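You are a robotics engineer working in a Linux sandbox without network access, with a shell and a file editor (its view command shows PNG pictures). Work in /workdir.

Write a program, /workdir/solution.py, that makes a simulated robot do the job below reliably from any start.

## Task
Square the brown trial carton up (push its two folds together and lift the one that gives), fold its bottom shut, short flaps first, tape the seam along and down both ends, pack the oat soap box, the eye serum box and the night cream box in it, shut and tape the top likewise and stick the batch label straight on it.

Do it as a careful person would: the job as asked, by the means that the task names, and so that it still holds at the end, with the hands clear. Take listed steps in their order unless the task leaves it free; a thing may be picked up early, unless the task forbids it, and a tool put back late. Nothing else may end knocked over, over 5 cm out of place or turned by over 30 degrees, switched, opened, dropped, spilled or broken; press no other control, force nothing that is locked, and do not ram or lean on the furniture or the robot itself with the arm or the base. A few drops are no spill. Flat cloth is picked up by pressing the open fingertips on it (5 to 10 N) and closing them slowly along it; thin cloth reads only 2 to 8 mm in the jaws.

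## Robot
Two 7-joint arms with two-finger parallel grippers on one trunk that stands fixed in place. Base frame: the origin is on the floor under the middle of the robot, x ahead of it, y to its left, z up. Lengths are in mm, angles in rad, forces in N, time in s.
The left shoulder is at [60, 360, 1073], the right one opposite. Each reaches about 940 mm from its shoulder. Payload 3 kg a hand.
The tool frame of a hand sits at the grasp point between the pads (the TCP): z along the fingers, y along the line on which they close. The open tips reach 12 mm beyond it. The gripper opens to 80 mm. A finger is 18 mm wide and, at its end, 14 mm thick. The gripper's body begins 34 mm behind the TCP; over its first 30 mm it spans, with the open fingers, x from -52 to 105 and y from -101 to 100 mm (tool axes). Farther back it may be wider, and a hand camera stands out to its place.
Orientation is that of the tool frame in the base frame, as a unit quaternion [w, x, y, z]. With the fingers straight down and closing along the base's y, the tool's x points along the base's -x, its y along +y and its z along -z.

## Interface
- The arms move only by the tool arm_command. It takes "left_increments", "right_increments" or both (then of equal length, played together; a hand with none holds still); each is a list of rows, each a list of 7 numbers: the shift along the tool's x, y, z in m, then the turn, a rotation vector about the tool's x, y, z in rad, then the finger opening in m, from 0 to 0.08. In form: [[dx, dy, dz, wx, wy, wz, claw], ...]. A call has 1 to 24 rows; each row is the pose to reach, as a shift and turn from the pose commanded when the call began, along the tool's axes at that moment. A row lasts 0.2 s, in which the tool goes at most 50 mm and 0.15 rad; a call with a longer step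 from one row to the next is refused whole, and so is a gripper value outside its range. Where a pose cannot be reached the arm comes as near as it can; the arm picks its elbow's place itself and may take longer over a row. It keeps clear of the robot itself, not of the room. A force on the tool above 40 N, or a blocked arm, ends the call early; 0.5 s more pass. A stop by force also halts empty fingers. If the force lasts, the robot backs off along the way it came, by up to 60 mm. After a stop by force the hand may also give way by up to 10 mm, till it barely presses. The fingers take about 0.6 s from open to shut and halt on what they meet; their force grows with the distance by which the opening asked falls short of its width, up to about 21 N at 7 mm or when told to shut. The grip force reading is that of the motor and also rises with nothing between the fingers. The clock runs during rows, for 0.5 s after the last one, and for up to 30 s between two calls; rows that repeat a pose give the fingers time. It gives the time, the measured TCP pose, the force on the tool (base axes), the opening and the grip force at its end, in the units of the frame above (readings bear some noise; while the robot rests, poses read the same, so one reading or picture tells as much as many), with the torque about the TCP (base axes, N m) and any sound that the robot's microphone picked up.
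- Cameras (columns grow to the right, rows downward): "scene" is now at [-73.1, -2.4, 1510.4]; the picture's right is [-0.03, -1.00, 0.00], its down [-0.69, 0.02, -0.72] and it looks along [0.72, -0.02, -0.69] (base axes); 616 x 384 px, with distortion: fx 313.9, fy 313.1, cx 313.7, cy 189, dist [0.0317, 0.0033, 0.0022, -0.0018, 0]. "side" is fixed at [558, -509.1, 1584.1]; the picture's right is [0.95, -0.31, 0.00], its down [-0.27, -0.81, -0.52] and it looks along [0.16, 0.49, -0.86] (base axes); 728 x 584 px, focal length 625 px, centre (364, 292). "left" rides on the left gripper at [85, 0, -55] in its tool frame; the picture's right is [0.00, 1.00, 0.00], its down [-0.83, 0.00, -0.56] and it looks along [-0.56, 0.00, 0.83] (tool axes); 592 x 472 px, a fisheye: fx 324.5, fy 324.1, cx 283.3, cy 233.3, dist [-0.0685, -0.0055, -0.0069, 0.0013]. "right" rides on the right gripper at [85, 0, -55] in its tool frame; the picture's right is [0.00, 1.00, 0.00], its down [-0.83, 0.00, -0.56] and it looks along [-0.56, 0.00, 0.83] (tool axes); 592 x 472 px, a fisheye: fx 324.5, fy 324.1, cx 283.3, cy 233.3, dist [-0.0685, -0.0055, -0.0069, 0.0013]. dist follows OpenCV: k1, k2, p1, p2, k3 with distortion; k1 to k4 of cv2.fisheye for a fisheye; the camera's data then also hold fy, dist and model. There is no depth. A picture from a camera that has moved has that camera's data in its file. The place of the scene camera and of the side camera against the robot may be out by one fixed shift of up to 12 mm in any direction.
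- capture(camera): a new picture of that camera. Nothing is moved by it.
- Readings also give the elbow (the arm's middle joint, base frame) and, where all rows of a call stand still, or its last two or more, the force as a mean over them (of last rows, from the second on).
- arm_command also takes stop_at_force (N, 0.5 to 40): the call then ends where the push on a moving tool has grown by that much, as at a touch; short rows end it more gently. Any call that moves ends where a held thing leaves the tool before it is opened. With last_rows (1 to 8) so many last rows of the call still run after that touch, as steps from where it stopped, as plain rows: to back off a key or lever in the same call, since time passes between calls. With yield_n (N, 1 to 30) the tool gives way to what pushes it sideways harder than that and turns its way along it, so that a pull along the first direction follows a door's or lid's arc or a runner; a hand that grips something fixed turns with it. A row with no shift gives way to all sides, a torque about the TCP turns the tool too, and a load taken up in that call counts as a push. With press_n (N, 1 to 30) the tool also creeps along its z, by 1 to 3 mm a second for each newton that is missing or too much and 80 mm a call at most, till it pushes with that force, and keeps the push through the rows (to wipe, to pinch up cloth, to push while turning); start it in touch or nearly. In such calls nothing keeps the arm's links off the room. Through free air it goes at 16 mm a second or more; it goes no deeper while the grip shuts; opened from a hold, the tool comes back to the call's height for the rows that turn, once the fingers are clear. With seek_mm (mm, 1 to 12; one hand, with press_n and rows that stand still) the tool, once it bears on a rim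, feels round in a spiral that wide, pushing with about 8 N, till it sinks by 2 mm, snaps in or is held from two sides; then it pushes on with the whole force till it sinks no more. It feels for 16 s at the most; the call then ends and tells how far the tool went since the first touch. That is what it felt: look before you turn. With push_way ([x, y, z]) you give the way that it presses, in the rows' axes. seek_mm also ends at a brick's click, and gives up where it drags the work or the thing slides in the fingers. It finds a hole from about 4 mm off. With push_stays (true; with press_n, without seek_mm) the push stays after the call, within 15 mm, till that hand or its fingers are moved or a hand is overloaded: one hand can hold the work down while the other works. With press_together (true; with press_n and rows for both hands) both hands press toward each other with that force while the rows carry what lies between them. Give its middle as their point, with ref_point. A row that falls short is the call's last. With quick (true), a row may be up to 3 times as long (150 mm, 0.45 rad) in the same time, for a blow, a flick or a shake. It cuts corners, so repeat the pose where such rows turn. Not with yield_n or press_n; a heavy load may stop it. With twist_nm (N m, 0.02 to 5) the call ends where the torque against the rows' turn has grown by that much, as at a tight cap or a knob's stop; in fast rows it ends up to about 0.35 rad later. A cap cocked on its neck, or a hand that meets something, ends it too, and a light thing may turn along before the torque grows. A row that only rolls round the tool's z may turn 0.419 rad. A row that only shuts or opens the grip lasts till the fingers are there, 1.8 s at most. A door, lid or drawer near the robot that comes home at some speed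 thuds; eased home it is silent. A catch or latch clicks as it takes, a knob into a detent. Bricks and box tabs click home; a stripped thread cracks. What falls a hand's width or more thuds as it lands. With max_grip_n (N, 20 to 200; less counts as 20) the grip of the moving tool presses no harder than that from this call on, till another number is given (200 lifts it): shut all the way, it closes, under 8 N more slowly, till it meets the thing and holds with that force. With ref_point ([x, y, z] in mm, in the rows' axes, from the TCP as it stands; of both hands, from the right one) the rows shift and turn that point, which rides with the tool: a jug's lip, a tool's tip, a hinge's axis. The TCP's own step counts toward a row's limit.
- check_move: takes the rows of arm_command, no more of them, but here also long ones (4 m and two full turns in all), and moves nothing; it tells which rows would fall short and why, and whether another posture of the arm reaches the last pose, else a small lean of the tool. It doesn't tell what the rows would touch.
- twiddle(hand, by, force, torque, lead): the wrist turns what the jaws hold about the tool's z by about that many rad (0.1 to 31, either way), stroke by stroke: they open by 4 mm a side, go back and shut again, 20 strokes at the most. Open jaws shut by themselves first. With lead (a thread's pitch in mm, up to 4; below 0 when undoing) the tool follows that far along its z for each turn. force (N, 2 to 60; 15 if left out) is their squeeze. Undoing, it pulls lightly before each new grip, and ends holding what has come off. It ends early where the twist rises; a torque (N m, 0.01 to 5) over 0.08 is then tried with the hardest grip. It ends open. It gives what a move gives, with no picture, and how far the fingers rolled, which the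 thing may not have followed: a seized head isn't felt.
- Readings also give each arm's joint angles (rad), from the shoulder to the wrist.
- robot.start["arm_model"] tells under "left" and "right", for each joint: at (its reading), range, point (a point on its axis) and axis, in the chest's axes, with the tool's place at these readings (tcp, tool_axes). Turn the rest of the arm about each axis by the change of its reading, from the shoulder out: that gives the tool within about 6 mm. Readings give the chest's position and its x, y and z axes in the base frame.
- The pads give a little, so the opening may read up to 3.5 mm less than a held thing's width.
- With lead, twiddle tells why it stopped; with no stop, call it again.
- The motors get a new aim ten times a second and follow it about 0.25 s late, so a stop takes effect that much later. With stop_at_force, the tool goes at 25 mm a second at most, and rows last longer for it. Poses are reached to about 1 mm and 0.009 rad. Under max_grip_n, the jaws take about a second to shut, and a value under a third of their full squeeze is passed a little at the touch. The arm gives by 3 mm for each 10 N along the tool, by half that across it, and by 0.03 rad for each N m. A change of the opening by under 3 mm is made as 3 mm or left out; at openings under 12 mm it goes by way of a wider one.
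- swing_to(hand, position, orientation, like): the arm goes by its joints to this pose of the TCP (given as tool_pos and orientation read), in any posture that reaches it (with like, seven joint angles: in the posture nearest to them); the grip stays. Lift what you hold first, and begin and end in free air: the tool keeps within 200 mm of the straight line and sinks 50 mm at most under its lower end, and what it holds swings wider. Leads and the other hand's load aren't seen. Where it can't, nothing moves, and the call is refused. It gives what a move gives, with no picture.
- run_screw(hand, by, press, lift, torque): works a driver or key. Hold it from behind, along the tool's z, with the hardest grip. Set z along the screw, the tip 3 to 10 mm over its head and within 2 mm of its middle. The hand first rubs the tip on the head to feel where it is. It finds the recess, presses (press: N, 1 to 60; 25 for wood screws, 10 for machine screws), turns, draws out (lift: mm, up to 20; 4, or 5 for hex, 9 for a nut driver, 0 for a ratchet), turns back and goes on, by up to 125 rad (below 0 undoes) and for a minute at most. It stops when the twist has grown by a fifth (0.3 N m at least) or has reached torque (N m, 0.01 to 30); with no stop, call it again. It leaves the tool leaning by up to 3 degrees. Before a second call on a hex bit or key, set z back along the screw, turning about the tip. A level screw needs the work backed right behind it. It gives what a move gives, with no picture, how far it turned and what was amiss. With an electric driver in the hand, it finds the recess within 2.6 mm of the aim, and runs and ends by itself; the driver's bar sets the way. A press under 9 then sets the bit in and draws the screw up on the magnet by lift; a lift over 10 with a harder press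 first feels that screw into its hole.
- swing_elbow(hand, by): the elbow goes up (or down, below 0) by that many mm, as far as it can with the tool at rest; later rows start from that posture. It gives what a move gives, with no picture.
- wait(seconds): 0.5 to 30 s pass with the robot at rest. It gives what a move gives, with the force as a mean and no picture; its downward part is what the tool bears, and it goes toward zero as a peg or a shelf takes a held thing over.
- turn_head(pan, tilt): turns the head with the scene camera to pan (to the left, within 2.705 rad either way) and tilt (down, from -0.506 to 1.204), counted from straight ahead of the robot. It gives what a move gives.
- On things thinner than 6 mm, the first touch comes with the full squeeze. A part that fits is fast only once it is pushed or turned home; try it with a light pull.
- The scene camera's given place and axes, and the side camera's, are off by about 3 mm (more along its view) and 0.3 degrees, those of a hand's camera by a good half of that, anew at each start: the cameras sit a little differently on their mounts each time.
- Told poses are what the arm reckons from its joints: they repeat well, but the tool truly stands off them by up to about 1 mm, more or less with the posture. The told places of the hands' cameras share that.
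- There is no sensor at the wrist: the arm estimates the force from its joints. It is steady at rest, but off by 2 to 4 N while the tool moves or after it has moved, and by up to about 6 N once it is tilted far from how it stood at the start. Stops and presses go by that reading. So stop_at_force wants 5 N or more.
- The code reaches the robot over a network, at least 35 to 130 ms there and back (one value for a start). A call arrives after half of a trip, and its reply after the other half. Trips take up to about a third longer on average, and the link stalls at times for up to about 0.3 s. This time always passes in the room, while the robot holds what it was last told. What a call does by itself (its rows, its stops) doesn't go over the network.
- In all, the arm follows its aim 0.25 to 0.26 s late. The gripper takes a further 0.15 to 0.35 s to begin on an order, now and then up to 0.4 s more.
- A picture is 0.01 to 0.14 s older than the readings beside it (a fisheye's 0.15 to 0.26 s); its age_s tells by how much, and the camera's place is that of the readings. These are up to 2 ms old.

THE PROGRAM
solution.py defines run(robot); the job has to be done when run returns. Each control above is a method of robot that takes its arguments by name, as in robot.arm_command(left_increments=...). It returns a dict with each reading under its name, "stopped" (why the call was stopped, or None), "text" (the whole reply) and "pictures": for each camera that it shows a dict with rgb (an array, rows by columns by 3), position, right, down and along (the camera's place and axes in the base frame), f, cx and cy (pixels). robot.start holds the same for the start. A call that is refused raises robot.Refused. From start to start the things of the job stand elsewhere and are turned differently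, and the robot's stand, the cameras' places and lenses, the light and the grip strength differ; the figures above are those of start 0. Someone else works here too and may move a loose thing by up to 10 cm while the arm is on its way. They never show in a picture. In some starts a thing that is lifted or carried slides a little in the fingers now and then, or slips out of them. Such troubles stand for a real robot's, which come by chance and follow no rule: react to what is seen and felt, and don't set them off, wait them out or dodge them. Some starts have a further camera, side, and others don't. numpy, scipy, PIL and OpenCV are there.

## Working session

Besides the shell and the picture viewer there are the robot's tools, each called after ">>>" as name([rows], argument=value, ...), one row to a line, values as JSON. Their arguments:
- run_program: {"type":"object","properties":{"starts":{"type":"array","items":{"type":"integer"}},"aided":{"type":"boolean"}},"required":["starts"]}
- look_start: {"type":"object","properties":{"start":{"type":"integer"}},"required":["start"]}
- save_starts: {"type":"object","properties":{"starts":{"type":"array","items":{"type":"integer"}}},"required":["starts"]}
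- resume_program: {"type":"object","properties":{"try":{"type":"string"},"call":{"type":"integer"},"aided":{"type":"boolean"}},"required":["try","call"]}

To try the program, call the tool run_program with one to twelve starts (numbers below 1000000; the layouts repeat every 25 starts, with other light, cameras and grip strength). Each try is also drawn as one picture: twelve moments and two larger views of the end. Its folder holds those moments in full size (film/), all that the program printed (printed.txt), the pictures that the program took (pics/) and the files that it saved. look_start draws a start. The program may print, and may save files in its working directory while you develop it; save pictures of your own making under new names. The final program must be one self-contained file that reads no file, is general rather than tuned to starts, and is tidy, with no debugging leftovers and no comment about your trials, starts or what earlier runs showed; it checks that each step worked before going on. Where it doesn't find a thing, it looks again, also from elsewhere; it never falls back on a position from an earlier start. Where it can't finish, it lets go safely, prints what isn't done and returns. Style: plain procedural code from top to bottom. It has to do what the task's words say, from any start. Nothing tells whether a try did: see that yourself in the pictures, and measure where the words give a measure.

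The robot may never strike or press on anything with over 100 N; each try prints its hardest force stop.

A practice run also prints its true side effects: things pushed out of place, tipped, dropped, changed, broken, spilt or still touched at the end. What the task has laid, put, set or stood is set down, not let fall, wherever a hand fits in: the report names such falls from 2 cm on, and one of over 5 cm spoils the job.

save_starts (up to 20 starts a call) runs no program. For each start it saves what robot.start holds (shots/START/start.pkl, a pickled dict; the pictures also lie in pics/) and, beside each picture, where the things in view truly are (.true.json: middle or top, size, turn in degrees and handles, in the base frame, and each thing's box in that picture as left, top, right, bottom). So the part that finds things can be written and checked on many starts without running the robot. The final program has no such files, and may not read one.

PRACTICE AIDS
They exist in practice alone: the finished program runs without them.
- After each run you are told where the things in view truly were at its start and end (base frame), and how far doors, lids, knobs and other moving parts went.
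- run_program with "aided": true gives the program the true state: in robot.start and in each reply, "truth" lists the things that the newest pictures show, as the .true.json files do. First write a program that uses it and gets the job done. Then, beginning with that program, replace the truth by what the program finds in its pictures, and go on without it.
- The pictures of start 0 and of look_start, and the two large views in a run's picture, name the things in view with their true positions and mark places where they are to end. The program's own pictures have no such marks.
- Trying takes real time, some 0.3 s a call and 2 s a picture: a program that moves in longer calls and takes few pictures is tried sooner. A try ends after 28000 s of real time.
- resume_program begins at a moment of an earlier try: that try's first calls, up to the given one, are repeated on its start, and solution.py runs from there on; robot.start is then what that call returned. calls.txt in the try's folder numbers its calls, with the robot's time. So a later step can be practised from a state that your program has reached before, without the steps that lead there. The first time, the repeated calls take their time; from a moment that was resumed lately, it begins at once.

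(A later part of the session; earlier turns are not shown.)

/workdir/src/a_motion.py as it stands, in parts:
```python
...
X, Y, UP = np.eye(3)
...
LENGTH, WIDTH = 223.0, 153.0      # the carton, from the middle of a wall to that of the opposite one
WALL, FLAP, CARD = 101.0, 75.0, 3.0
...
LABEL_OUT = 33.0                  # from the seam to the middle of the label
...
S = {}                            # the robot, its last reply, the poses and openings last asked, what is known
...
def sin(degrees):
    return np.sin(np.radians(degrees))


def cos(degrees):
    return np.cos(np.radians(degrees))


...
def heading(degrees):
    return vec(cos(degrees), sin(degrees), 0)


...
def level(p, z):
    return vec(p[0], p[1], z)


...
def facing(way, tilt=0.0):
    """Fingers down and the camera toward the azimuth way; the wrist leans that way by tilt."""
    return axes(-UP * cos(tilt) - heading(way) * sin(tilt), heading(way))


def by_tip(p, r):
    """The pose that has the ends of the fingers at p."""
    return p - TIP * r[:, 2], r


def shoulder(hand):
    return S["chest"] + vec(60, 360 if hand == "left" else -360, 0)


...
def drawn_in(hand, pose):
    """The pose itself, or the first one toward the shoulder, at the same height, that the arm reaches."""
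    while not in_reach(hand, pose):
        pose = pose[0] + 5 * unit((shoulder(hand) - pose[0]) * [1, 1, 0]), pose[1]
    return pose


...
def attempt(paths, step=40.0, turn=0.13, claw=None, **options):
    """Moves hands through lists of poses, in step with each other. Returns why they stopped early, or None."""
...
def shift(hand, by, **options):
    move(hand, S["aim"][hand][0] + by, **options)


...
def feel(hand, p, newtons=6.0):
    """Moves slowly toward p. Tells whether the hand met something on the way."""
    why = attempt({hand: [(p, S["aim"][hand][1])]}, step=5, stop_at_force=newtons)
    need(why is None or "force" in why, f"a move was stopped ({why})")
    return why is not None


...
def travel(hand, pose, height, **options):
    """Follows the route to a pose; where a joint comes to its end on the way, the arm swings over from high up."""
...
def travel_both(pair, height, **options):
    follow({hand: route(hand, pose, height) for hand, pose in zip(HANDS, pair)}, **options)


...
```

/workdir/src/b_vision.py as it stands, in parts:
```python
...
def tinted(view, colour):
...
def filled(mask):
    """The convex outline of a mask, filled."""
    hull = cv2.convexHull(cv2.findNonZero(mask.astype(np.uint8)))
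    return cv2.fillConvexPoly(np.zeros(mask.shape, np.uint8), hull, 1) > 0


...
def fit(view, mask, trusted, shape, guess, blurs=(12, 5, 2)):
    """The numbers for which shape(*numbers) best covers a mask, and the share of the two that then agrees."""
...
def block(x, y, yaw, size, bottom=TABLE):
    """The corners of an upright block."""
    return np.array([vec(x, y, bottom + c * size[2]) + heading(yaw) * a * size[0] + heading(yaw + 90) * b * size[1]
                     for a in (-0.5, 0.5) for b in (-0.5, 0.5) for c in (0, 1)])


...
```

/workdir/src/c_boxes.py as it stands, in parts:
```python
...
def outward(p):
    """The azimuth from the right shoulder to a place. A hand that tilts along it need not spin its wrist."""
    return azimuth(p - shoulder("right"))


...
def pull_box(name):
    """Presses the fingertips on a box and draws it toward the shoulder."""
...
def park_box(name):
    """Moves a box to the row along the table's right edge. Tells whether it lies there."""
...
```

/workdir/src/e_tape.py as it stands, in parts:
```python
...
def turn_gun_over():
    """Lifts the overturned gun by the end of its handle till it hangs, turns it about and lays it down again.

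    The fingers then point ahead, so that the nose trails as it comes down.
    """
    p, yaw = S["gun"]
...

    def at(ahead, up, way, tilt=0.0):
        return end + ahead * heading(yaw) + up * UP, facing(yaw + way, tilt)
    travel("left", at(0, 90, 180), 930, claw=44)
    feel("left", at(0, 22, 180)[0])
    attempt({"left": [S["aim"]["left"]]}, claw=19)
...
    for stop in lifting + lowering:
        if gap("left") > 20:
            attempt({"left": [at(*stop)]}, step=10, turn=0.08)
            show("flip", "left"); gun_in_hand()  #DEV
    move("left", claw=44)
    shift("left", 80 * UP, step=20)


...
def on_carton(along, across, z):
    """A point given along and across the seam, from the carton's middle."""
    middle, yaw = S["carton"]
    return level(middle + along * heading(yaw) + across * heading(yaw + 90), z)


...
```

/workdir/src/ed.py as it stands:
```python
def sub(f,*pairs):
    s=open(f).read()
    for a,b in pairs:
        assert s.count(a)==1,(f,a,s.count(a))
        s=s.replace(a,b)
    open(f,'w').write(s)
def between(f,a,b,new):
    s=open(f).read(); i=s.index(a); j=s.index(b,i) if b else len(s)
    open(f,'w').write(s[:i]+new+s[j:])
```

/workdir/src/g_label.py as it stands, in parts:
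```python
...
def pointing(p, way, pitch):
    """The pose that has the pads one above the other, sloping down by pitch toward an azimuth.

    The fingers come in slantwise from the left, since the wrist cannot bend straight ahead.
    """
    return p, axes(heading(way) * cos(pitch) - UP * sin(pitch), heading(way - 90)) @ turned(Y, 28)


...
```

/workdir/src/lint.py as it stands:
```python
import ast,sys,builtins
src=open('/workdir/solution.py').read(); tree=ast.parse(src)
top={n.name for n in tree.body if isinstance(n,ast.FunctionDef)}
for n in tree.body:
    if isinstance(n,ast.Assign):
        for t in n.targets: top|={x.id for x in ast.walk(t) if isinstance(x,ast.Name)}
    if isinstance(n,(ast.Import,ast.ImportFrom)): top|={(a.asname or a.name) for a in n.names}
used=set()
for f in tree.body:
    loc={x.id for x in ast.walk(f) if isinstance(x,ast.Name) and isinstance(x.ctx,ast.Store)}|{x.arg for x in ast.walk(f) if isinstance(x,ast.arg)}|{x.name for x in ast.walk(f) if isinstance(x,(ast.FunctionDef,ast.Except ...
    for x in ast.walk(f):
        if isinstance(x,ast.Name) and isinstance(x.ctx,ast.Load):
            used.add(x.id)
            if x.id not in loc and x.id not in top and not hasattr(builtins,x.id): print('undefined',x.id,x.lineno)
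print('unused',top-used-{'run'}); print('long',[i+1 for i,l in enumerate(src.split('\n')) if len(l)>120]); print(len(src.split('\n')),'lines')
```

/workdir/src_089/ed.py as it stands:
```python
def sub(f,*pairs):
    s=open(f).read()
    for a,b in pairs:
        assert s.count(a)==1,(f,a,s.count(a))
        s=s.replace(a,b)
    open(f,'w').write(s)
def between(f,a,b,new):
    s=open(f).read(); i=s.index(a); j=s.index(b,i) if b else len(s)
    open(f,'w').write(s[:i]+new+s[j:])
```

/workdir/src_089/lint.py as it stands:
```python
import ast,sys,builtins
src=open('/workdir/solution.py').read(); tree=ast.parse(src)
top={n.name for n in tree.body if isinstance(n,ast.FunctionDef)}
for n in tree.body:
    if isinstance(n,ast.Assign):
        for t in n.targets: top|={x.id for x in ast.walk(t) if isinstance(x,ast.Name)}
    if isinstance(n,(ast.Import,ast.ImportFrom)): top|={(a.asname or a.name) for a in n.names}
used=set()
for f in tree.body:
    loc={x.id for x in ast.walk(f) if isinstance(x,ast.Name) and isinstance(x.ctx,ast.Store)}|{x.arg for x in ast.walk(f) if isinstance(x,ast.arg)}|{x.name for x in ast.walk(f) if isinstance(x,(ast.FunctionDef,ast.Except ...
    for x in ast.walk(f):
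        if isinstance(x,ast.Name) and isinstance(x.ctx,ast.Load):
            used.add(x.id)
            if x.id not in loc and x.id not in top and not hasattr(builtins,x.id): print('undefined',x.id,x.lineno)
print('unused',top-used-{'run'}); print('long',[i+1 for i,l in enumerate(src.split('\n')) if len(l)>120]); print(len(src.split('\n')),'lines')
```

```bash
cd /workdir/src; cat > /tmp/e6.py <<'E'
exec(open('/workdir/src/ed.py').read())
sub('e_tape.py',('end = p - 73 * heading(yaw)','end = p - 71 * heading(yaw)'))
between('e_tape.py','''    lifting = [''','''    for stop in lifting''','''    lifting = [(0, 180, 180), (70, 245, 180), (150, 272, 180), (160, 330, 180), (160, 330, 90), (160, 330, 0)]
    lowering = [(290 - 285 * cos(rise), 32 + 272 * sin(rise), 0, -38 * sin(rise) ** 2) for rise in range(80, -1, -10)]
''')
E
python3 /tmp/e6.py; sed -n '/^def turn_gun_over/,/^def gun_room/p' e_tape.py; PEEK=0 ./mk.py dev '
gun = S["gun"] = free_place(S["gun home"])
high = [drawn_in("left", (level(p, 1200), r)) for p, r in (S["aim"]["left"], gun_ready()[1])]
follow({"left": [*high, *gun_ready()[::-1], on_handle(gun, 915)]}, step=30, turn=0.1)
attempt({"left": [on_handle(gun, 880)]}, step=15, claw=27)
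attempt({"left": [on_handle(gun, 900)]}, claw=0)
stand_back(); mark("fallen"); find_gun()
' 089_start101 'lay_gun_down#1'
```

```text
def turn_gun_over():
    """Lifts the overturned gun by the end of its handle till it hangs, turns it about and lays it down again.

    The fingers then point ahead, so that the nose trails as it comes down.
    """
    p, yaw = S["gun"]
    end = p - 71 * heading(yaw)

    def at(ahead, up, way, tilt=0.0):
        return end + ahead * heading(yaw) + up * UP, facing(yaw + way, tilt)
    travel("left", at(0, 90, 180), 930, claw=44)
    feel("left", at(0, 22, 180)[0])
    attempt({"left": [S["aim"]["left"]]}, claw=19)
    lifting = [(0, 180, 180), (70, 245, 180), (150, 272, 180), (160, 330, 180), (160, 330, 90), (160, 330, 0)]
    lowering = [(290 - 285 * cos(rise), 32 + 272 * sin(rise), 0, -38 * sin(rise) ** 2) for rise in range(80, -1, -10)]
    for stop in lifting + lowering:
        if gap("left") > 20:
            attempt({"left": [at(*stop)]}, step=10, turn=0.08)
            show("flip", "left"); gun_in_hand()  #DEV
    move("left", claw=44)
    shift("left", 80 * UP, step=20)


def gun_room(gun):
resume 089_start101 call 551
```

>>> resume_program(try="089_start101", call=551, aided=true)

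```text
start 101: the program ran to its end; ended at 1354 s after 62 calls; force stops 0; side effects: none; picture: runs/096_start101/film.png
truly, at the start (base frame, mm): brown trial carton middle [677.0, 213.0, 732.0], turned -71.0 degrees; oat soap box middle [753.0, -102.0, 745.0], turned 145.0 degrees; brown trial carton inside top [635.0, 199.0, 808.0], turned -71.0 degrees; eye serum box middle [587.0, -90.0, 747.0], turned -91.0 degrees; night cream box middle [623.0, -197.0, 750.0], turned 135.0 degrees; batch label middle [651.0, 448.0, 805.0], turned -82.0 degrees; brown trial carton left bottom flap middle [585.0, 220.0, 738.0], turned to 0.0 degrees (shut 90.0, open 0.0); label feeder middle [677.0, 452.0, 767.0], turned -82.0 degrees; brown trial carton back bottom flap middle [641.0, 43.0, 741.0], turned to 0.0 degrees (shut 90.0, open 0.0); brown trial carton left wall middle [666.0, 247.0, 738.0], turned to 2.0 degrees (shut 90.0, open 0.0); brown trial carton front bottom flap middle [593.0, 185.0, 732.0], turned to 0.0 degrees (shut 90.0, open 0.0); brown trial carton left top flap middle [746.0, 274.0, 738.0], turned to 0.0 degrees (shut 90.0, open 0.0); brown trial carton back wall middle [725.0, 71.0, 741.0], turned to 178.0 degrees (shut 90.0, open 0.0); brown trial carton front top flap middle [761.0, 242.0, 732.0], turned to 0.0 degrees (shut 90.0, open 0.0)
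truly, at the end (base frame, mm): brown trial carton middle [708.0, -2.0, 782.0], turned -140.0 degrees; brown trial carton inside top [659.0, 57.0, 738.0], turned -140.0 degrees; batch label middle [651.0, 448.0, 805.0], turned -82.0 degrees; blue tape gun middle [672.0, 677.0, 759.0], turned 25.0 degrees; label feeder middle [677.0, 452.0, 767.0], turned -82.0 degrees
truly, parts that move: brown trial carton left bottom flap turns from 90 (shut) to 0 (open) degrees: 0 at the start, 0 to 0 on the way, 0 at the end; brown trial carton back bottom flap turns from 90 (shut) to 0 (open) degrees: 0 at the start, 0 to 0 on the way, 0 at the end; brown trial carton left wall turns from 90 (shut) to 0 (open) degrees: 2 at the start, 2 to 88.5 on the way, 88.5 at the end; brown trial carton front bottom flap turns from 90 (shut) to 0 (open) degrees: 0 at the start, 0 to 90 on the way, 90 at the end; brown trial carton left top flap turns from 90 (shut) to 0 (open) degrees: 0 at the start, 0 to 0 on the way, 0 at the end; brown trial carton back wall turns from 90 (shut) to 0 (open) degrees: 178 at the start, 91.5 to 178 on the way, 91.5 at the end; brown trial carton front top flap turns from 90 (shut) to 0 (open) degrees: 0 at the start, 0 to 90.3 on the way, 90.3 at the end; brown trial carton right top flap turns from 90 (shut) to 0 (open) degrees: 90 at the start, 90 to 90 on the way, 90 at the end
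    gun [629.5 638.9  25.5] 0.96 False ([672.0, 677.0, 759.0], 25.0, 0)
END @613 t=1353.9 real=122
```

```bash
cd /workdir; cat $(ls -d runs/*_start101 | tail -1)/log.txt | cut -c1-130 | grep -v "^    T \|fit \|white" | sed 's/gun in hand.*array//' | paste -sd' ' | sed 's/  */ /g; s/\[flip\]/\n/g'
```

```text
 gun [678.1 571.5 37.7] 0.92 True ([731.0, 591.0, 757.0], 38.0, 176) [nip] @568 l [702.2 576.4 792.2] e[-0.1 0.2 0.2] F[ 0.4 0.8 -0.5] g58.1 gun [607.9 631.9 24. ] 0.94 True ([664.0, 638.0, 757.0], 24.0, 175) 
 @578 l [542.9 603.1 910.2] e[-0.1 0.1 0.2] F[-0.5 1.4 -2.3] g22.1 ([-22.9, -0.4, 26.2])] droop 31.4 
 @580 l [606.7 631.5 974.4] e[-0.2 -0. -0.6] F[-0.2 -0.5 -3.1] g22.1 ([-13.4, -0.1, 34.4])] droop 46.2 
 @582 l [ 679.6 663.8 1001.2] e[-0.4 -0.3 -0.8] F[-1. -0.2 -5.6] g22.1 ([-5.8, -0.2, 38.2])] droop 52.8 
 @584 l [ 689. 668. 1059.3] e[-0.1 -0.2 -0.7] F[-1.3 2. -5.6] g22.1 ([ 3.4, -0.6, 41.3])] droop 56.5 
 @586 l [ 689.5 667.9 1060.1] e[ 0.4 -0.3 0.1] F[ 0.5 1.2 -3.7] g22.1 ([ 3.4, -0.1, 42.1])] droop 56.5 
 @588 l [ 689.4 668.2 1060. ] e[0.3 0. 0. ] F[ 0. 1.4 -5.7] g22.1 ([ 5. , 0.3, 42. ])] droop 56.5 
 @590 l [ 762.8 700.5 1029.4] e[ 0.1 -0.5 -0.5] F[ 0. 1.7 -4.5] g22.1 ([-20.5, 0.4, 47.6])] droop 45.4 
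 @592 l [ 718.4 682.1 1022.5] e[-0.5 0.7 4.9] F[-1. 1.4 7.4] g22.8 ([-12.6, 2.7, 48.8])] droop 50.4 
 @594 l [678. 663. 997.8] e[ 0.3 -0.1 0.2] F[ 0.4 -0.1 -1.3] g22.1 ([12.5, 1.6, 51. ])] droop 57.2 
 @596 l [640.3 646.2 970.9] e[-0.3 -0.3 0.5] F[-0.4 1.9 2. ] g22.1 ([27.7, 0.9, 45.9])] droop 55.7 
 @598 l [608.3 631.9 936.7] e[-0.2 -0.3 -0.1] F[-0.5 1.2 -0.5] g22.1 ([37.6, 0.6, 37.4])] droop 48.3 
 @600 l [582.8 620.8 897.4] e[ 0.3 0.2 -0.6] F[-0.3 1.8 -0.3] g22.1 ([44.3, 0.4, 27.1])] droop 37.4 
 @602 l [563.4 612.7 855.2] e[0.1 0.6 0.2] F[ 0.7 1.4 -0.6] g22.1 ([48.5, 1.1, 15.8])] droop 25.0 
 @604 l [551. 606.9 809.6] e[-0.5 0.1 0.4] F[-0.4 1. -1.7] g22.1 ([50.1, 0.5, 6.6])] droop 12.5 
 @606 l [547.6 605.4 762.2] e[0. 0.3 0.2] F[-0.5 1.2 -0.3] g22.1 ([49.4, 0.7, -1.7])] droop 1.8 gun [629.5 638.9 25.5] 0.96 False ([672.0, 677.0, 759.0], 25.0, 0) END @613 t=1353.9 real=122
```

```bash
cd /workdir/src; grep -n "take_box\|box " ../runs/089_start104/log.txt | sed -n 1,24p | cut -c1-150; PEEK=0 ./mk.py dev 'park_boxes()' 089_start104 'take_box#4'
```

```text
4:    box oat soap box None true ([752.0, -198.0, 745.0], 66.0, 0)
5:    box oat soap box None true ([752.0, -198.0, 745.0], 66.0, 0)
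6:    box oat soap box (array([ 754.1, -196.6]), 66, 52.0) true ([752.0, -198.0, 745.0], 66.0, 0)
7:    box eye serum box (array([803.3, -38. ]), 96, 34.0) true ([802.0, -38.0, 747.0], 96.0, 0)
8:    box night cream box (array([674.4, -23.5]), 63, 52.0) true ([671.0, -24.0, 750.0], 63.0, 0)
9:> take_box @23 t=30
10:    box oat soap box (array([ 753.1, -196.6]), 66, 52.0) true ([752.0, -198.0, 745.0], 66.0, 0)
12:    park oat soap box [ 753.1 -196.6  751. ] lean [  0.   0. -57.] -> [ 618. -303.  730.]
13:    box oat soap box (array([ 615.7, -302.4]), 5, 52.0) true ([616.0, -303.0, 745.0], 6.0, 0)
14:> take_box @36 t=53
15:    box eye serum box (array([803.3, -35.1]), 96, 34.0) true ([802.0, -38.0, 747.0], 96.0, 0)
16:    box eye serum box (array([843.8,  41.6]), 96, 34.0) true ([841.0, 35.0, 747.0], 95.0, 0)
17:> take_box @46 t=69
18:    box night cream box (array([672.3, -22.1]), 63, 52.0) true ([671.0, -24.0, 750.0], 63.0, 0)
20:    park night cream box [672.3 -22.1 761. ] lean [  0.   0. -57.] -> [ 708. -303.  730.]
21:    box night cream box (array([ 706.8, -302.3]), 95, 52.0) true ([706.0, -302.0, 750.0], 5.0, 0)
22:> take_box @59 t=92
23:    box eye serum box None true ([841.0, 35.0, 747.0], 95.0, 0)
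24:    box eye serum box (array([842.8,  36.2]), 96, 34.0) true ([841.0, 35.0, 747.0], 95.0, 0)
25:> take_box @64 t=98
26:    box eye serum box (array([842.8,  36.3]), 95, 34.0) true ([841.0, 35.0, 747.0], 95.0, 0)
27:> take_box @66 t=99
28:    box eye serum box (array([842.8,  36.2]), 95, 34.0) true ([841.0, 35.0, 747.0], 95.0, 0)
29:> take_box @68 t=100
resume 089_start104 call 64
```

>>> resume_program(try="089_start104", call=64, aided=true)

```text
start 104: the program ran to its end; ended at 322 s after 105 calls; force stops 0; side effects: none; picture: runs/097_start104/film.png
truly, at the start (base frame, mm): oat soap box middle [752.0, -198.0, 745.0], turned 66.0 degrees; brown trial carton inside top [661.0, 310.0, 808.0], turned -104.0 degrees; eye serum box middle [802.0, -38.0, 747.0], turned 96.0 degrees; night cream box middle [671.0, -24.0, 750.0], turned 63.0 degrees; batch label middle [696.0, 505.0, 805.0], turned -94.0 degrees; brown trial carton right bottom flap middle [577.0, 140.0, 734.0], turned to -0.0 degrees (shut 90.0, open 0.0); brown trial carton right wall middle [659.0, 119.0, 734.0], turned to 2.0 degrees (shut 90.0, open 0.0); brown trial carton back bottom flap middle [582.0, 175.0, 741.0], turned to 0.0 degrees (shut 90.0, open 0.0); brown trial carton back wall middle [668.0, 154.0, 741.0], turned to 178.0 degrees (shut 90.0, open 0.0); brown trial carton right top flap middle [742.0, 99.0, 734.0], turned to -0.0 degrees (shut 90.0, open 0.0); brown trial carton back top flap middle [754.0, 132.0, 741.0], turned to 0.0 degrees (shut 90.0, open 0.0); brown trial carton front bottom flap middle [618.0, 321.0, 732.0], turned to 0.0 degrees (shut 90.0, open 0.0); brown trial carton left bottom flap middle [630.0, 354.0, 738.0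], turned to 0.0 degrees (shut 90.0, open 0.0); brown trial carton left wall middle [713.0, 333.0, 738.0], turned to 2.0 degrees (shut 90.0, open 0.0); label feeder middle [722.0, 503.0, 767.0], turned -94.0 degrees
truly, at the end (base frame, mm): oat soap box middle [618.0, -302.0, 745.0], turned 6.0 degrees; brown trial carton inside top [661.0, 310.0, 808.0], turned -104.0 degrees; eye serum box middle [847.0, -303.0, 747.0], turned 4.0 degrees; night cream box middle [706.0, -302.0, 750.0], turned 5.0 degrees; batch label middle [696.0, 505.0, 805.0], turned -94.0 degrees; brown trial carton left bottom flap middle [630.0, 354.0, 738.0], turned to 0.0 degrees (shut 90.0, open 0.0); brown trial carton front bottom flap middle [618.0, 321.0, 732.0], turned to 0.0 degrees (shut 90.0, open 0.0); label feeder middle [722.0, 503.0, 767.0], turned -94.0 degrees; brown trial carton left wall middle [713.0, 333.0, 738.0], turned to 2.0 degrees (shut 90.0, open 0.0); brown trial carton back bottom flap middle [582.0, 175.0, 741.0], turned to 0.0 degrees (shut 90.0, open 0.0)
truly, parts that move: brown trial carton right bottom flap turns from 90 (shut) to 0 (open) degrees: -0 at the start, -0 to -0 on the way, -0 at the end; brown trial carton right wall turns from 90 (shut) to 0 (open) degrees: 2 at the start, 2 to 2 on the way, 2 at the end; brown trial carton back bottom flap turns from 90 (shut) to 0 (open) degrees: 0 at the start, 0 to 0 on the way, 0 at the end; brown trial carton back wall turns from 90 (shut) to 0 (open) degrees: 178 at the start, 178 to 178 on the way, 178 at the end; brown trial carton right top flap turns from 90 (shut) to 0 (open) degrees: -0 at the start, -0 to -0 on the way, -0 at the end; brown trial carton back top flap turns from 90 (shut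) to 0 (open) degrees: 0 at the start, 0 to 0 on the way, 0 at the end; brown trial carton front bottom flap turns from 90 (shut) to 0 (open) degrees: 0 at the start, 0 to 0 on the way, 0 at the end; brown trial carton left bottom flap turns from 90 (shut) to 0 (open) degrees: 0 at the start, 0 to 0 on the way, 0 at the end
    box eye serum box (array([ 849.2, -301.9]), 4, 34.0) true ([847.0, -303.0, 747.0], 4.0, 0)
END @169 t=321.6 real=188
```

```bash
cd /workdir; cat $(ls -d runs/*_start104 | tail -1)/log.txt | cut -c1-170
```

```text
    box oat soap box (array([ 616. , -302.6]), 6, 52.0) true ([616.0, -303.0, 745.0], 6.0, 0)
    box eye serum box (array([843. ,  36.2]), 96, 34.0) true ([841.0, 35.0, 747.0], 95.0, 0)
    box night cream box (array([ 706.1, -302.4]), 4, 52.0) true ([706.0, -302.0, 750.0], 5.0, 0)
> take_box @73 t=110
    box oat soap box (array([ 615.3, -303.1]), 5, 52.0) true ([616.0, -303.0, 745.0], 6.0, 0)
    grip 35.3
    park oat soap box [ 615.3 -303.1  751. ] lean [  0.   0. -57.] -> [ 618. -303.  730.]
    box oat soap box (array([ 617.9, -302.6]), 5, 52.0) true ([618.0, -302.0, 745.0], 6.0, 0)
> take_box @86 t=130
    box night cream box (array([ 707.4, -302.2]), 94, 52.0) true ([706.0, -302.0, 750.0], 5.0, 0)
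    grip 22.6
    park night cream box [ 707.4 -302.2  761. ] lean [  0.   0. -57.] -> [ 708. -303.  730.]
    box night cream box (array([ 707.5, -301.8]), 4, 52.0) true ([706.0, -302.0, 750.0], 5.0, 0)
    box eye serum box (array([838.2,  33.8]), 95, 34.0) true ([836.0, 33.0, 747.0], 95.0, 0)
> take_box @108 t=175
    box eye serum box (array([838.1,  33.8]), 95, 34.0) true ([836.0, 33.0, 747.0], 95.0, 0)
    box eye serum box (array([833.5,  31.6]), 95, 34.0) true ([832.0, 31.0, 747.0], 95.0, 0)
> take_box @119 t=203
    box eye serum box (array([833.5,  31.7]), 95, 34.0) true ([832.0, 31.0, 747.0], 95.0, 0)
    box eye serum box (array([832.3,  31.5]), 95, 34.0) true ([830.0, 30.0, 747.0], 95.0, 0)
> take_box @130 t=229
    box eye serum box (array([832.3,  31.5]), 95, 34.0) true ([830.0, 30.0, 747.0], 95.0, 0)
    box eye serum box (array([827.3,  28. ]), 95, 34.0) true ([825.0, 27.0, 747.0], 95.0, 0)
> take_box @141 t=255
    box eye serum box (array([827.3,  27.9]), 95, 34.0) true ([825.0, 27.0, 747.0], 95.0, 0)
    box eye serum box (array([821.3,  24.6]), 94, 34.0) true ([820.0, 24.0, 747.0], 94.0, 0)
> take_box @152 t=282
    box eye serum box (array([821.5,  25.6]), 94, 34.0) true ([820.0, 24.0, 747.0], 94.0, 0)
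    grip 31.3
    park eye serum box [823.4   0.7 759. ] lean [ 10.7  37.6 -41.5] -> [ 848. -303.  730.]
    box eye serum box (array([ 849.2, -301.9]), 4, 34.0) true ([847.0, -303.0, 747.0], 4.0, 0)
END @169 t=321.6 real=188
```

```bash
cd /workdir/src; cat > /tmp/e7.py <<'E'
exec(open('/workdir/src/ed.py').read())
between('c_boxes.py','def pull_box','def park_box(','''def pull_box(name):
    """Presses the fingertips on a box and draws it toward the shoulder."""
    p, yaw, size = S["boxes"][name]
    out = heading(outward(p))
    top, r = by_tip(p + 14 * out + UP * (size[2] + 6), facing(outward(p), -40))
    travel("right", drawn_in("right", (top + 50 * UP, r)), S["clear"], claw=0)
    if feel("right", top - 8 * UP):
        low = S["aim"]["right"][0] - 4 * UP
        attempt({"right": [(low, r), (low - 80 * out, r)]}, step=8)
        S["boxes"][name] = p - 80 * out, yaw, size
    shift("right", 90 * UP, step=20)


''')
E
python3 /tmp/e7.py;  PEEK=0 ./mk.py dev 'print(park_box("eye serum box"))' 089_start104 'take_box#4'
```

```text
resume 089_start104 call 64
```

>>> resume_program(try="089_start104", call=64, aided=true)

```text
start 104: the program ran to its end; ended at 148 s after 22 calls; force stops 0; side effects: none; picture: runs/098_start104/film.png
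truly, at the start (base frame, mm): oat soap box middle [752.0, -198.0, 745.0], turned 66.0 degrees; brown trial carton inside top [661.0, 310.0, 808.0], turned -104.0 degrees; eye serum box middle [802.0, -38.0, 747.0], turned 96.0 degrees; night cream box middle [671.0, -24.0, 750.0], turned 63.0 degrees; batch label middle [696.0, 505.0, 805.0], turned -94.0 degrees; brown trial carton right bottom flap middle [577.0, 140.0, 734.0], turned to -0.0 degrees (shut 90.0, open 0.0); brown trial carton right wall middle [659.0, 119.0, 734.0], turned to 2.0 degrees (shut 90.0, open 0.0); brown trial carton back bottom flap middle [582.0, 175.0, 741.0], turned to 0.0 degrees (shut 90.0, open 0.0); brown trial carton back wall middle [668.0, 154.0, 741.0], turned to 178.0 degrees (shut 90.0, open 0.0); brown trial carton right top flap middle [742.0, 99.0, 734.0], turned to -0.0 degrees (shut 90.0, open 0.0); brown trial carton back top flap middle [754.0, 132.0, 741.0], turned to 0.0 degrees (shut 90.0, open 0.0); brown trial carton front bottom flap middle [618.0, 321.0, 732.0], turned to 0.0 degrees (shut 90.0, open 0.0); brown trial carton left bottom flap middle [630.0, 354.0, 738.0], turned to 0.0 degrees (shut 90.0, open 0.0); brown trial carton left wall middle [713.0, 333.0, 738.0], turned to 2.0 degrees (shut 90.0, open 0.0); label feeder middle [722.0, 503.0, 767.0], turned -94.0 degrees
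truly, at the end (base frame, mm): oat soap box middle [616.0, -303.0, 745.0], turned 6.0 degrees; brown trial carton inside top [668.0, 313.0, 808.0], turned -111.0 degrees; eye serum box middle [815.0, -303.0, 747.0], turned 4.0 degrees; night cream box middle [706.0, -302.0, 750.0], turned 5.0 degrees; batch label middle [696.0, 505.0, 805.0], turned -94.0 degrees; brown trial carton left bottom flap middle [643.0, 361.0, 738.0], turned to 0.0 degrees (shut 90.0, open 0.0); brown trial carton front bottom flap middle [627.0, 329.0, 732.0], turned to 0.0 degrees (shut 90.0, open 0.0); label feeder middle [722.0, 503.0, 767.0], turned -94.0 degrees; brown trial carton left wall middle [722.0, 330.0, 738.0], turned to 2.0 degrees (shut 90.0, open 0.0); brown trial carton back bottom flap middle [573.0, 189.0, 741.0], turned to 0.0 degrees (shut 90.0, open 0.0); brown trial carton right top flap middle [723.0, 94.0, 734.0], turned to -0.0 degrees (shut 90.0, open 0.0); brown trial carton right bottom flap middle [564.0, 155.0, 734.0], turned to -0.0 degrees (shut 90.0, open 0.0)
truly, parts that move: brown trial carton right bottom flap turns from 90 (shut) to 0 (open) degrees: -0 at the start, -0 to -0 on the way, -0 at the end; brown trial carton right wall turns from 90 (shut) to 0 (open) degrees: 2 at the start, 2 to 2 on the way, 2 at the end; brown trial carton back bottom flap turns from 90 (shut) to 0 (open) degrees: 0 at the start, 0 to 0 on the way, 0 at the end; brown trial carton back wall turns from 90 (shut) to 0 (open) degrees: 178 at the start, 178 to 178 on the way, 178 at the end; brown trial carton right top flap turns from 90 (shut) to 0 (open) degrees: -0 at the start, -0 to -0 on the way, -0 at the end; brown trial carton back top flap turns from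 90 (shut) to 0 (open) degrees: 0 at the start, 0 to 0 on the way, -0 at the end; brown trial carton front bottom flap turns from 90 (shut) to 0 (open) degrees: 0 at the start, 0 to 0 on the way, 0 at the end; brown trial carton left bottom flap turns from 90 (shut) to 0 (open) degrees: 0 at the start, 0 to 0 on the way, 0 at the end
True
END @86 t=147.4 real=45
```

```bash
cd /workdir; cat $(ls -d runs/*_start104 | tail -1)/log.txt | cut -c1-170
```

```text
    box eye serum box (array([770.6,   1.2]), 93, 34.0) true ([770.0, 1.0, 747.0], 93.0, 0)
> take_box @73 t=123
    box eye serum box (array([771.4,   2.3]), 94, 34.0) true ([770.0, 1.0, 747.0], 93.0, 0)
    grip 31.5
    park eye serum box [771.4   2.3 755. ] lean [  5.9   0.4 -56.7] -> [ 818. -303.  730.]
    box eye serum box (array([ 817.2, -302.2]), 4, 34.0) true ([815.0, -303.0, 747.0], 4.0, 0)
True
END @86 t=147.4 real=45
```

```bash
cd /workdir/src; ./mk.py final; python3 lint.py; awk 'length>120{print FILENAME": "FNR": "$0}' [a-z]_*.py | grep -v '#DEV$'
```

```text
unused set()
long [568, 600, 622, 946, 1602, 1620]
1746 lines
b_vision.py: 271:                       block(x, y, yaw, (LENGTH + CARD - 2 * FLAP * sin(short), WIDTH - 5, 0), hinge - 4 + FLAP * cos(short))])
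b_vision.py: 304:         if max(a, b) > max(1.6 * min(a, b), 90 / view["grain"]) and 100 < np.linalg.norm(p - q) < 175 and abs(aside) < 32:
b_vision.py: 327:             (x, y, yaw), share = fit(view, filled(mask), view["seen"], lambda x, y, yaw: [block(x, y, yaw, (100, 76, 0), z)],
d_erect.py: 165:         travel_both([(level(corner + 40 * heading(yaw), 940), facing(yaw, 25)), (p - 25 * heading(yaw), r)], 960, claw=44)
g_label.py: 48:     rows = [(24 + k, (cells[0] + cells[-1]) / 2 - 70) for k, cells in enumerate(map(np.flatnonzero, tinted(view, "white")))
g_label.py: 67:         p, r = pointing(on_carton(-29 + 76 * cos(lift), LABEL_OUT - aside, top + 25 + 76 * sin(lift) + up), S["carton"][1] + 180, 45)
```

```bash
cd /workdir/src; cat > /tmp/e8.py <<'E'
exec(open('/workdir/src/ed.py').read())
sub('b_vision.py',('''                      block(x, y, yaw, (LENGTH + CARD - 2 * FLAP * sin(short), WIDTH - 5, 0), hinge - 4 + FLAP * cos(short))])''',
'''                      block(x, y, yaw, (LENGTH + CARD - 2 * FLAP * sin(short), WIDTH - 5, 0),
                            hinge - 4 + FLAP * cos(short))])'''),
('''        if max(a, b) > max(1.6 * min(a, b), 90 / view["grain"]) and 100 < np.linalg.norm(p - q) < 175 and abs(aside) < 32:''',
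'''        slender = max(a, b) > max(1.6 * min(a, b), 90 / view["grain"])
        if slender and 100 < np.linalg.norm(p - q) < 175 and abs(aside) < 32:'''),
('''            (x, y, yaw), share = fit(view, filled(mask), view["seen"], lambda x, y, yaw: [block(x, y, yaw, (100, 76, 0), z)],''',
'''            (x, y, yaw), share = fit(view, filled(mask), view["seen"], lambda *at: [block(*at, (100, 76, 0), z)],'''))
sub('d_erect.py',('''        travel_both([(level(corner + 40 * heading(yaw), 940), facing(yaw, 25)), (p - 25 * heading(yaw), r)], 960, claw=44)''',
'''        beside = [(level(corner + 40 * heading(yaw), 940), facing(yaw, 25)), (p - 25 * heading(yaw), r)]
        travel_both(beside, 960, claw=44)'''))
sub('g_label.py',('''    rows = [(24 + k, (cells[0] + cells[-1]) / 2 - 70) for k, cells in enumerate(map(np.flatnonzero, tinted(view, "white")))
''','''    rows = [(24 + k, (cells[0] + cells[-1]) / 2 - 70)
            for k, cells in enumerate(map(np.flatnonzero, tinted(view, "white")))
'''),
('''        p, r = pointing(on_carton(-29 + 76 * cos(lift), LABEL_OUT - aside, top + 25 + 76 * sin(lift) + up), S["carton"][1] + 180, 45)
''','''        p = on_carton(-29 + 76 * cos(lift), LABEL_OUT - aside, top + 25 + 76 * sin(lift) + up)
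        p, r = pointing(p, S["carton"][1] + 180, 45)
'''))
E
python3 /tmp/e8.py; ./mk.py final; python3 lint.py
PEEK=0 ./mk.py dev ''
```

```text
unused set()
long []
1751 lines
```

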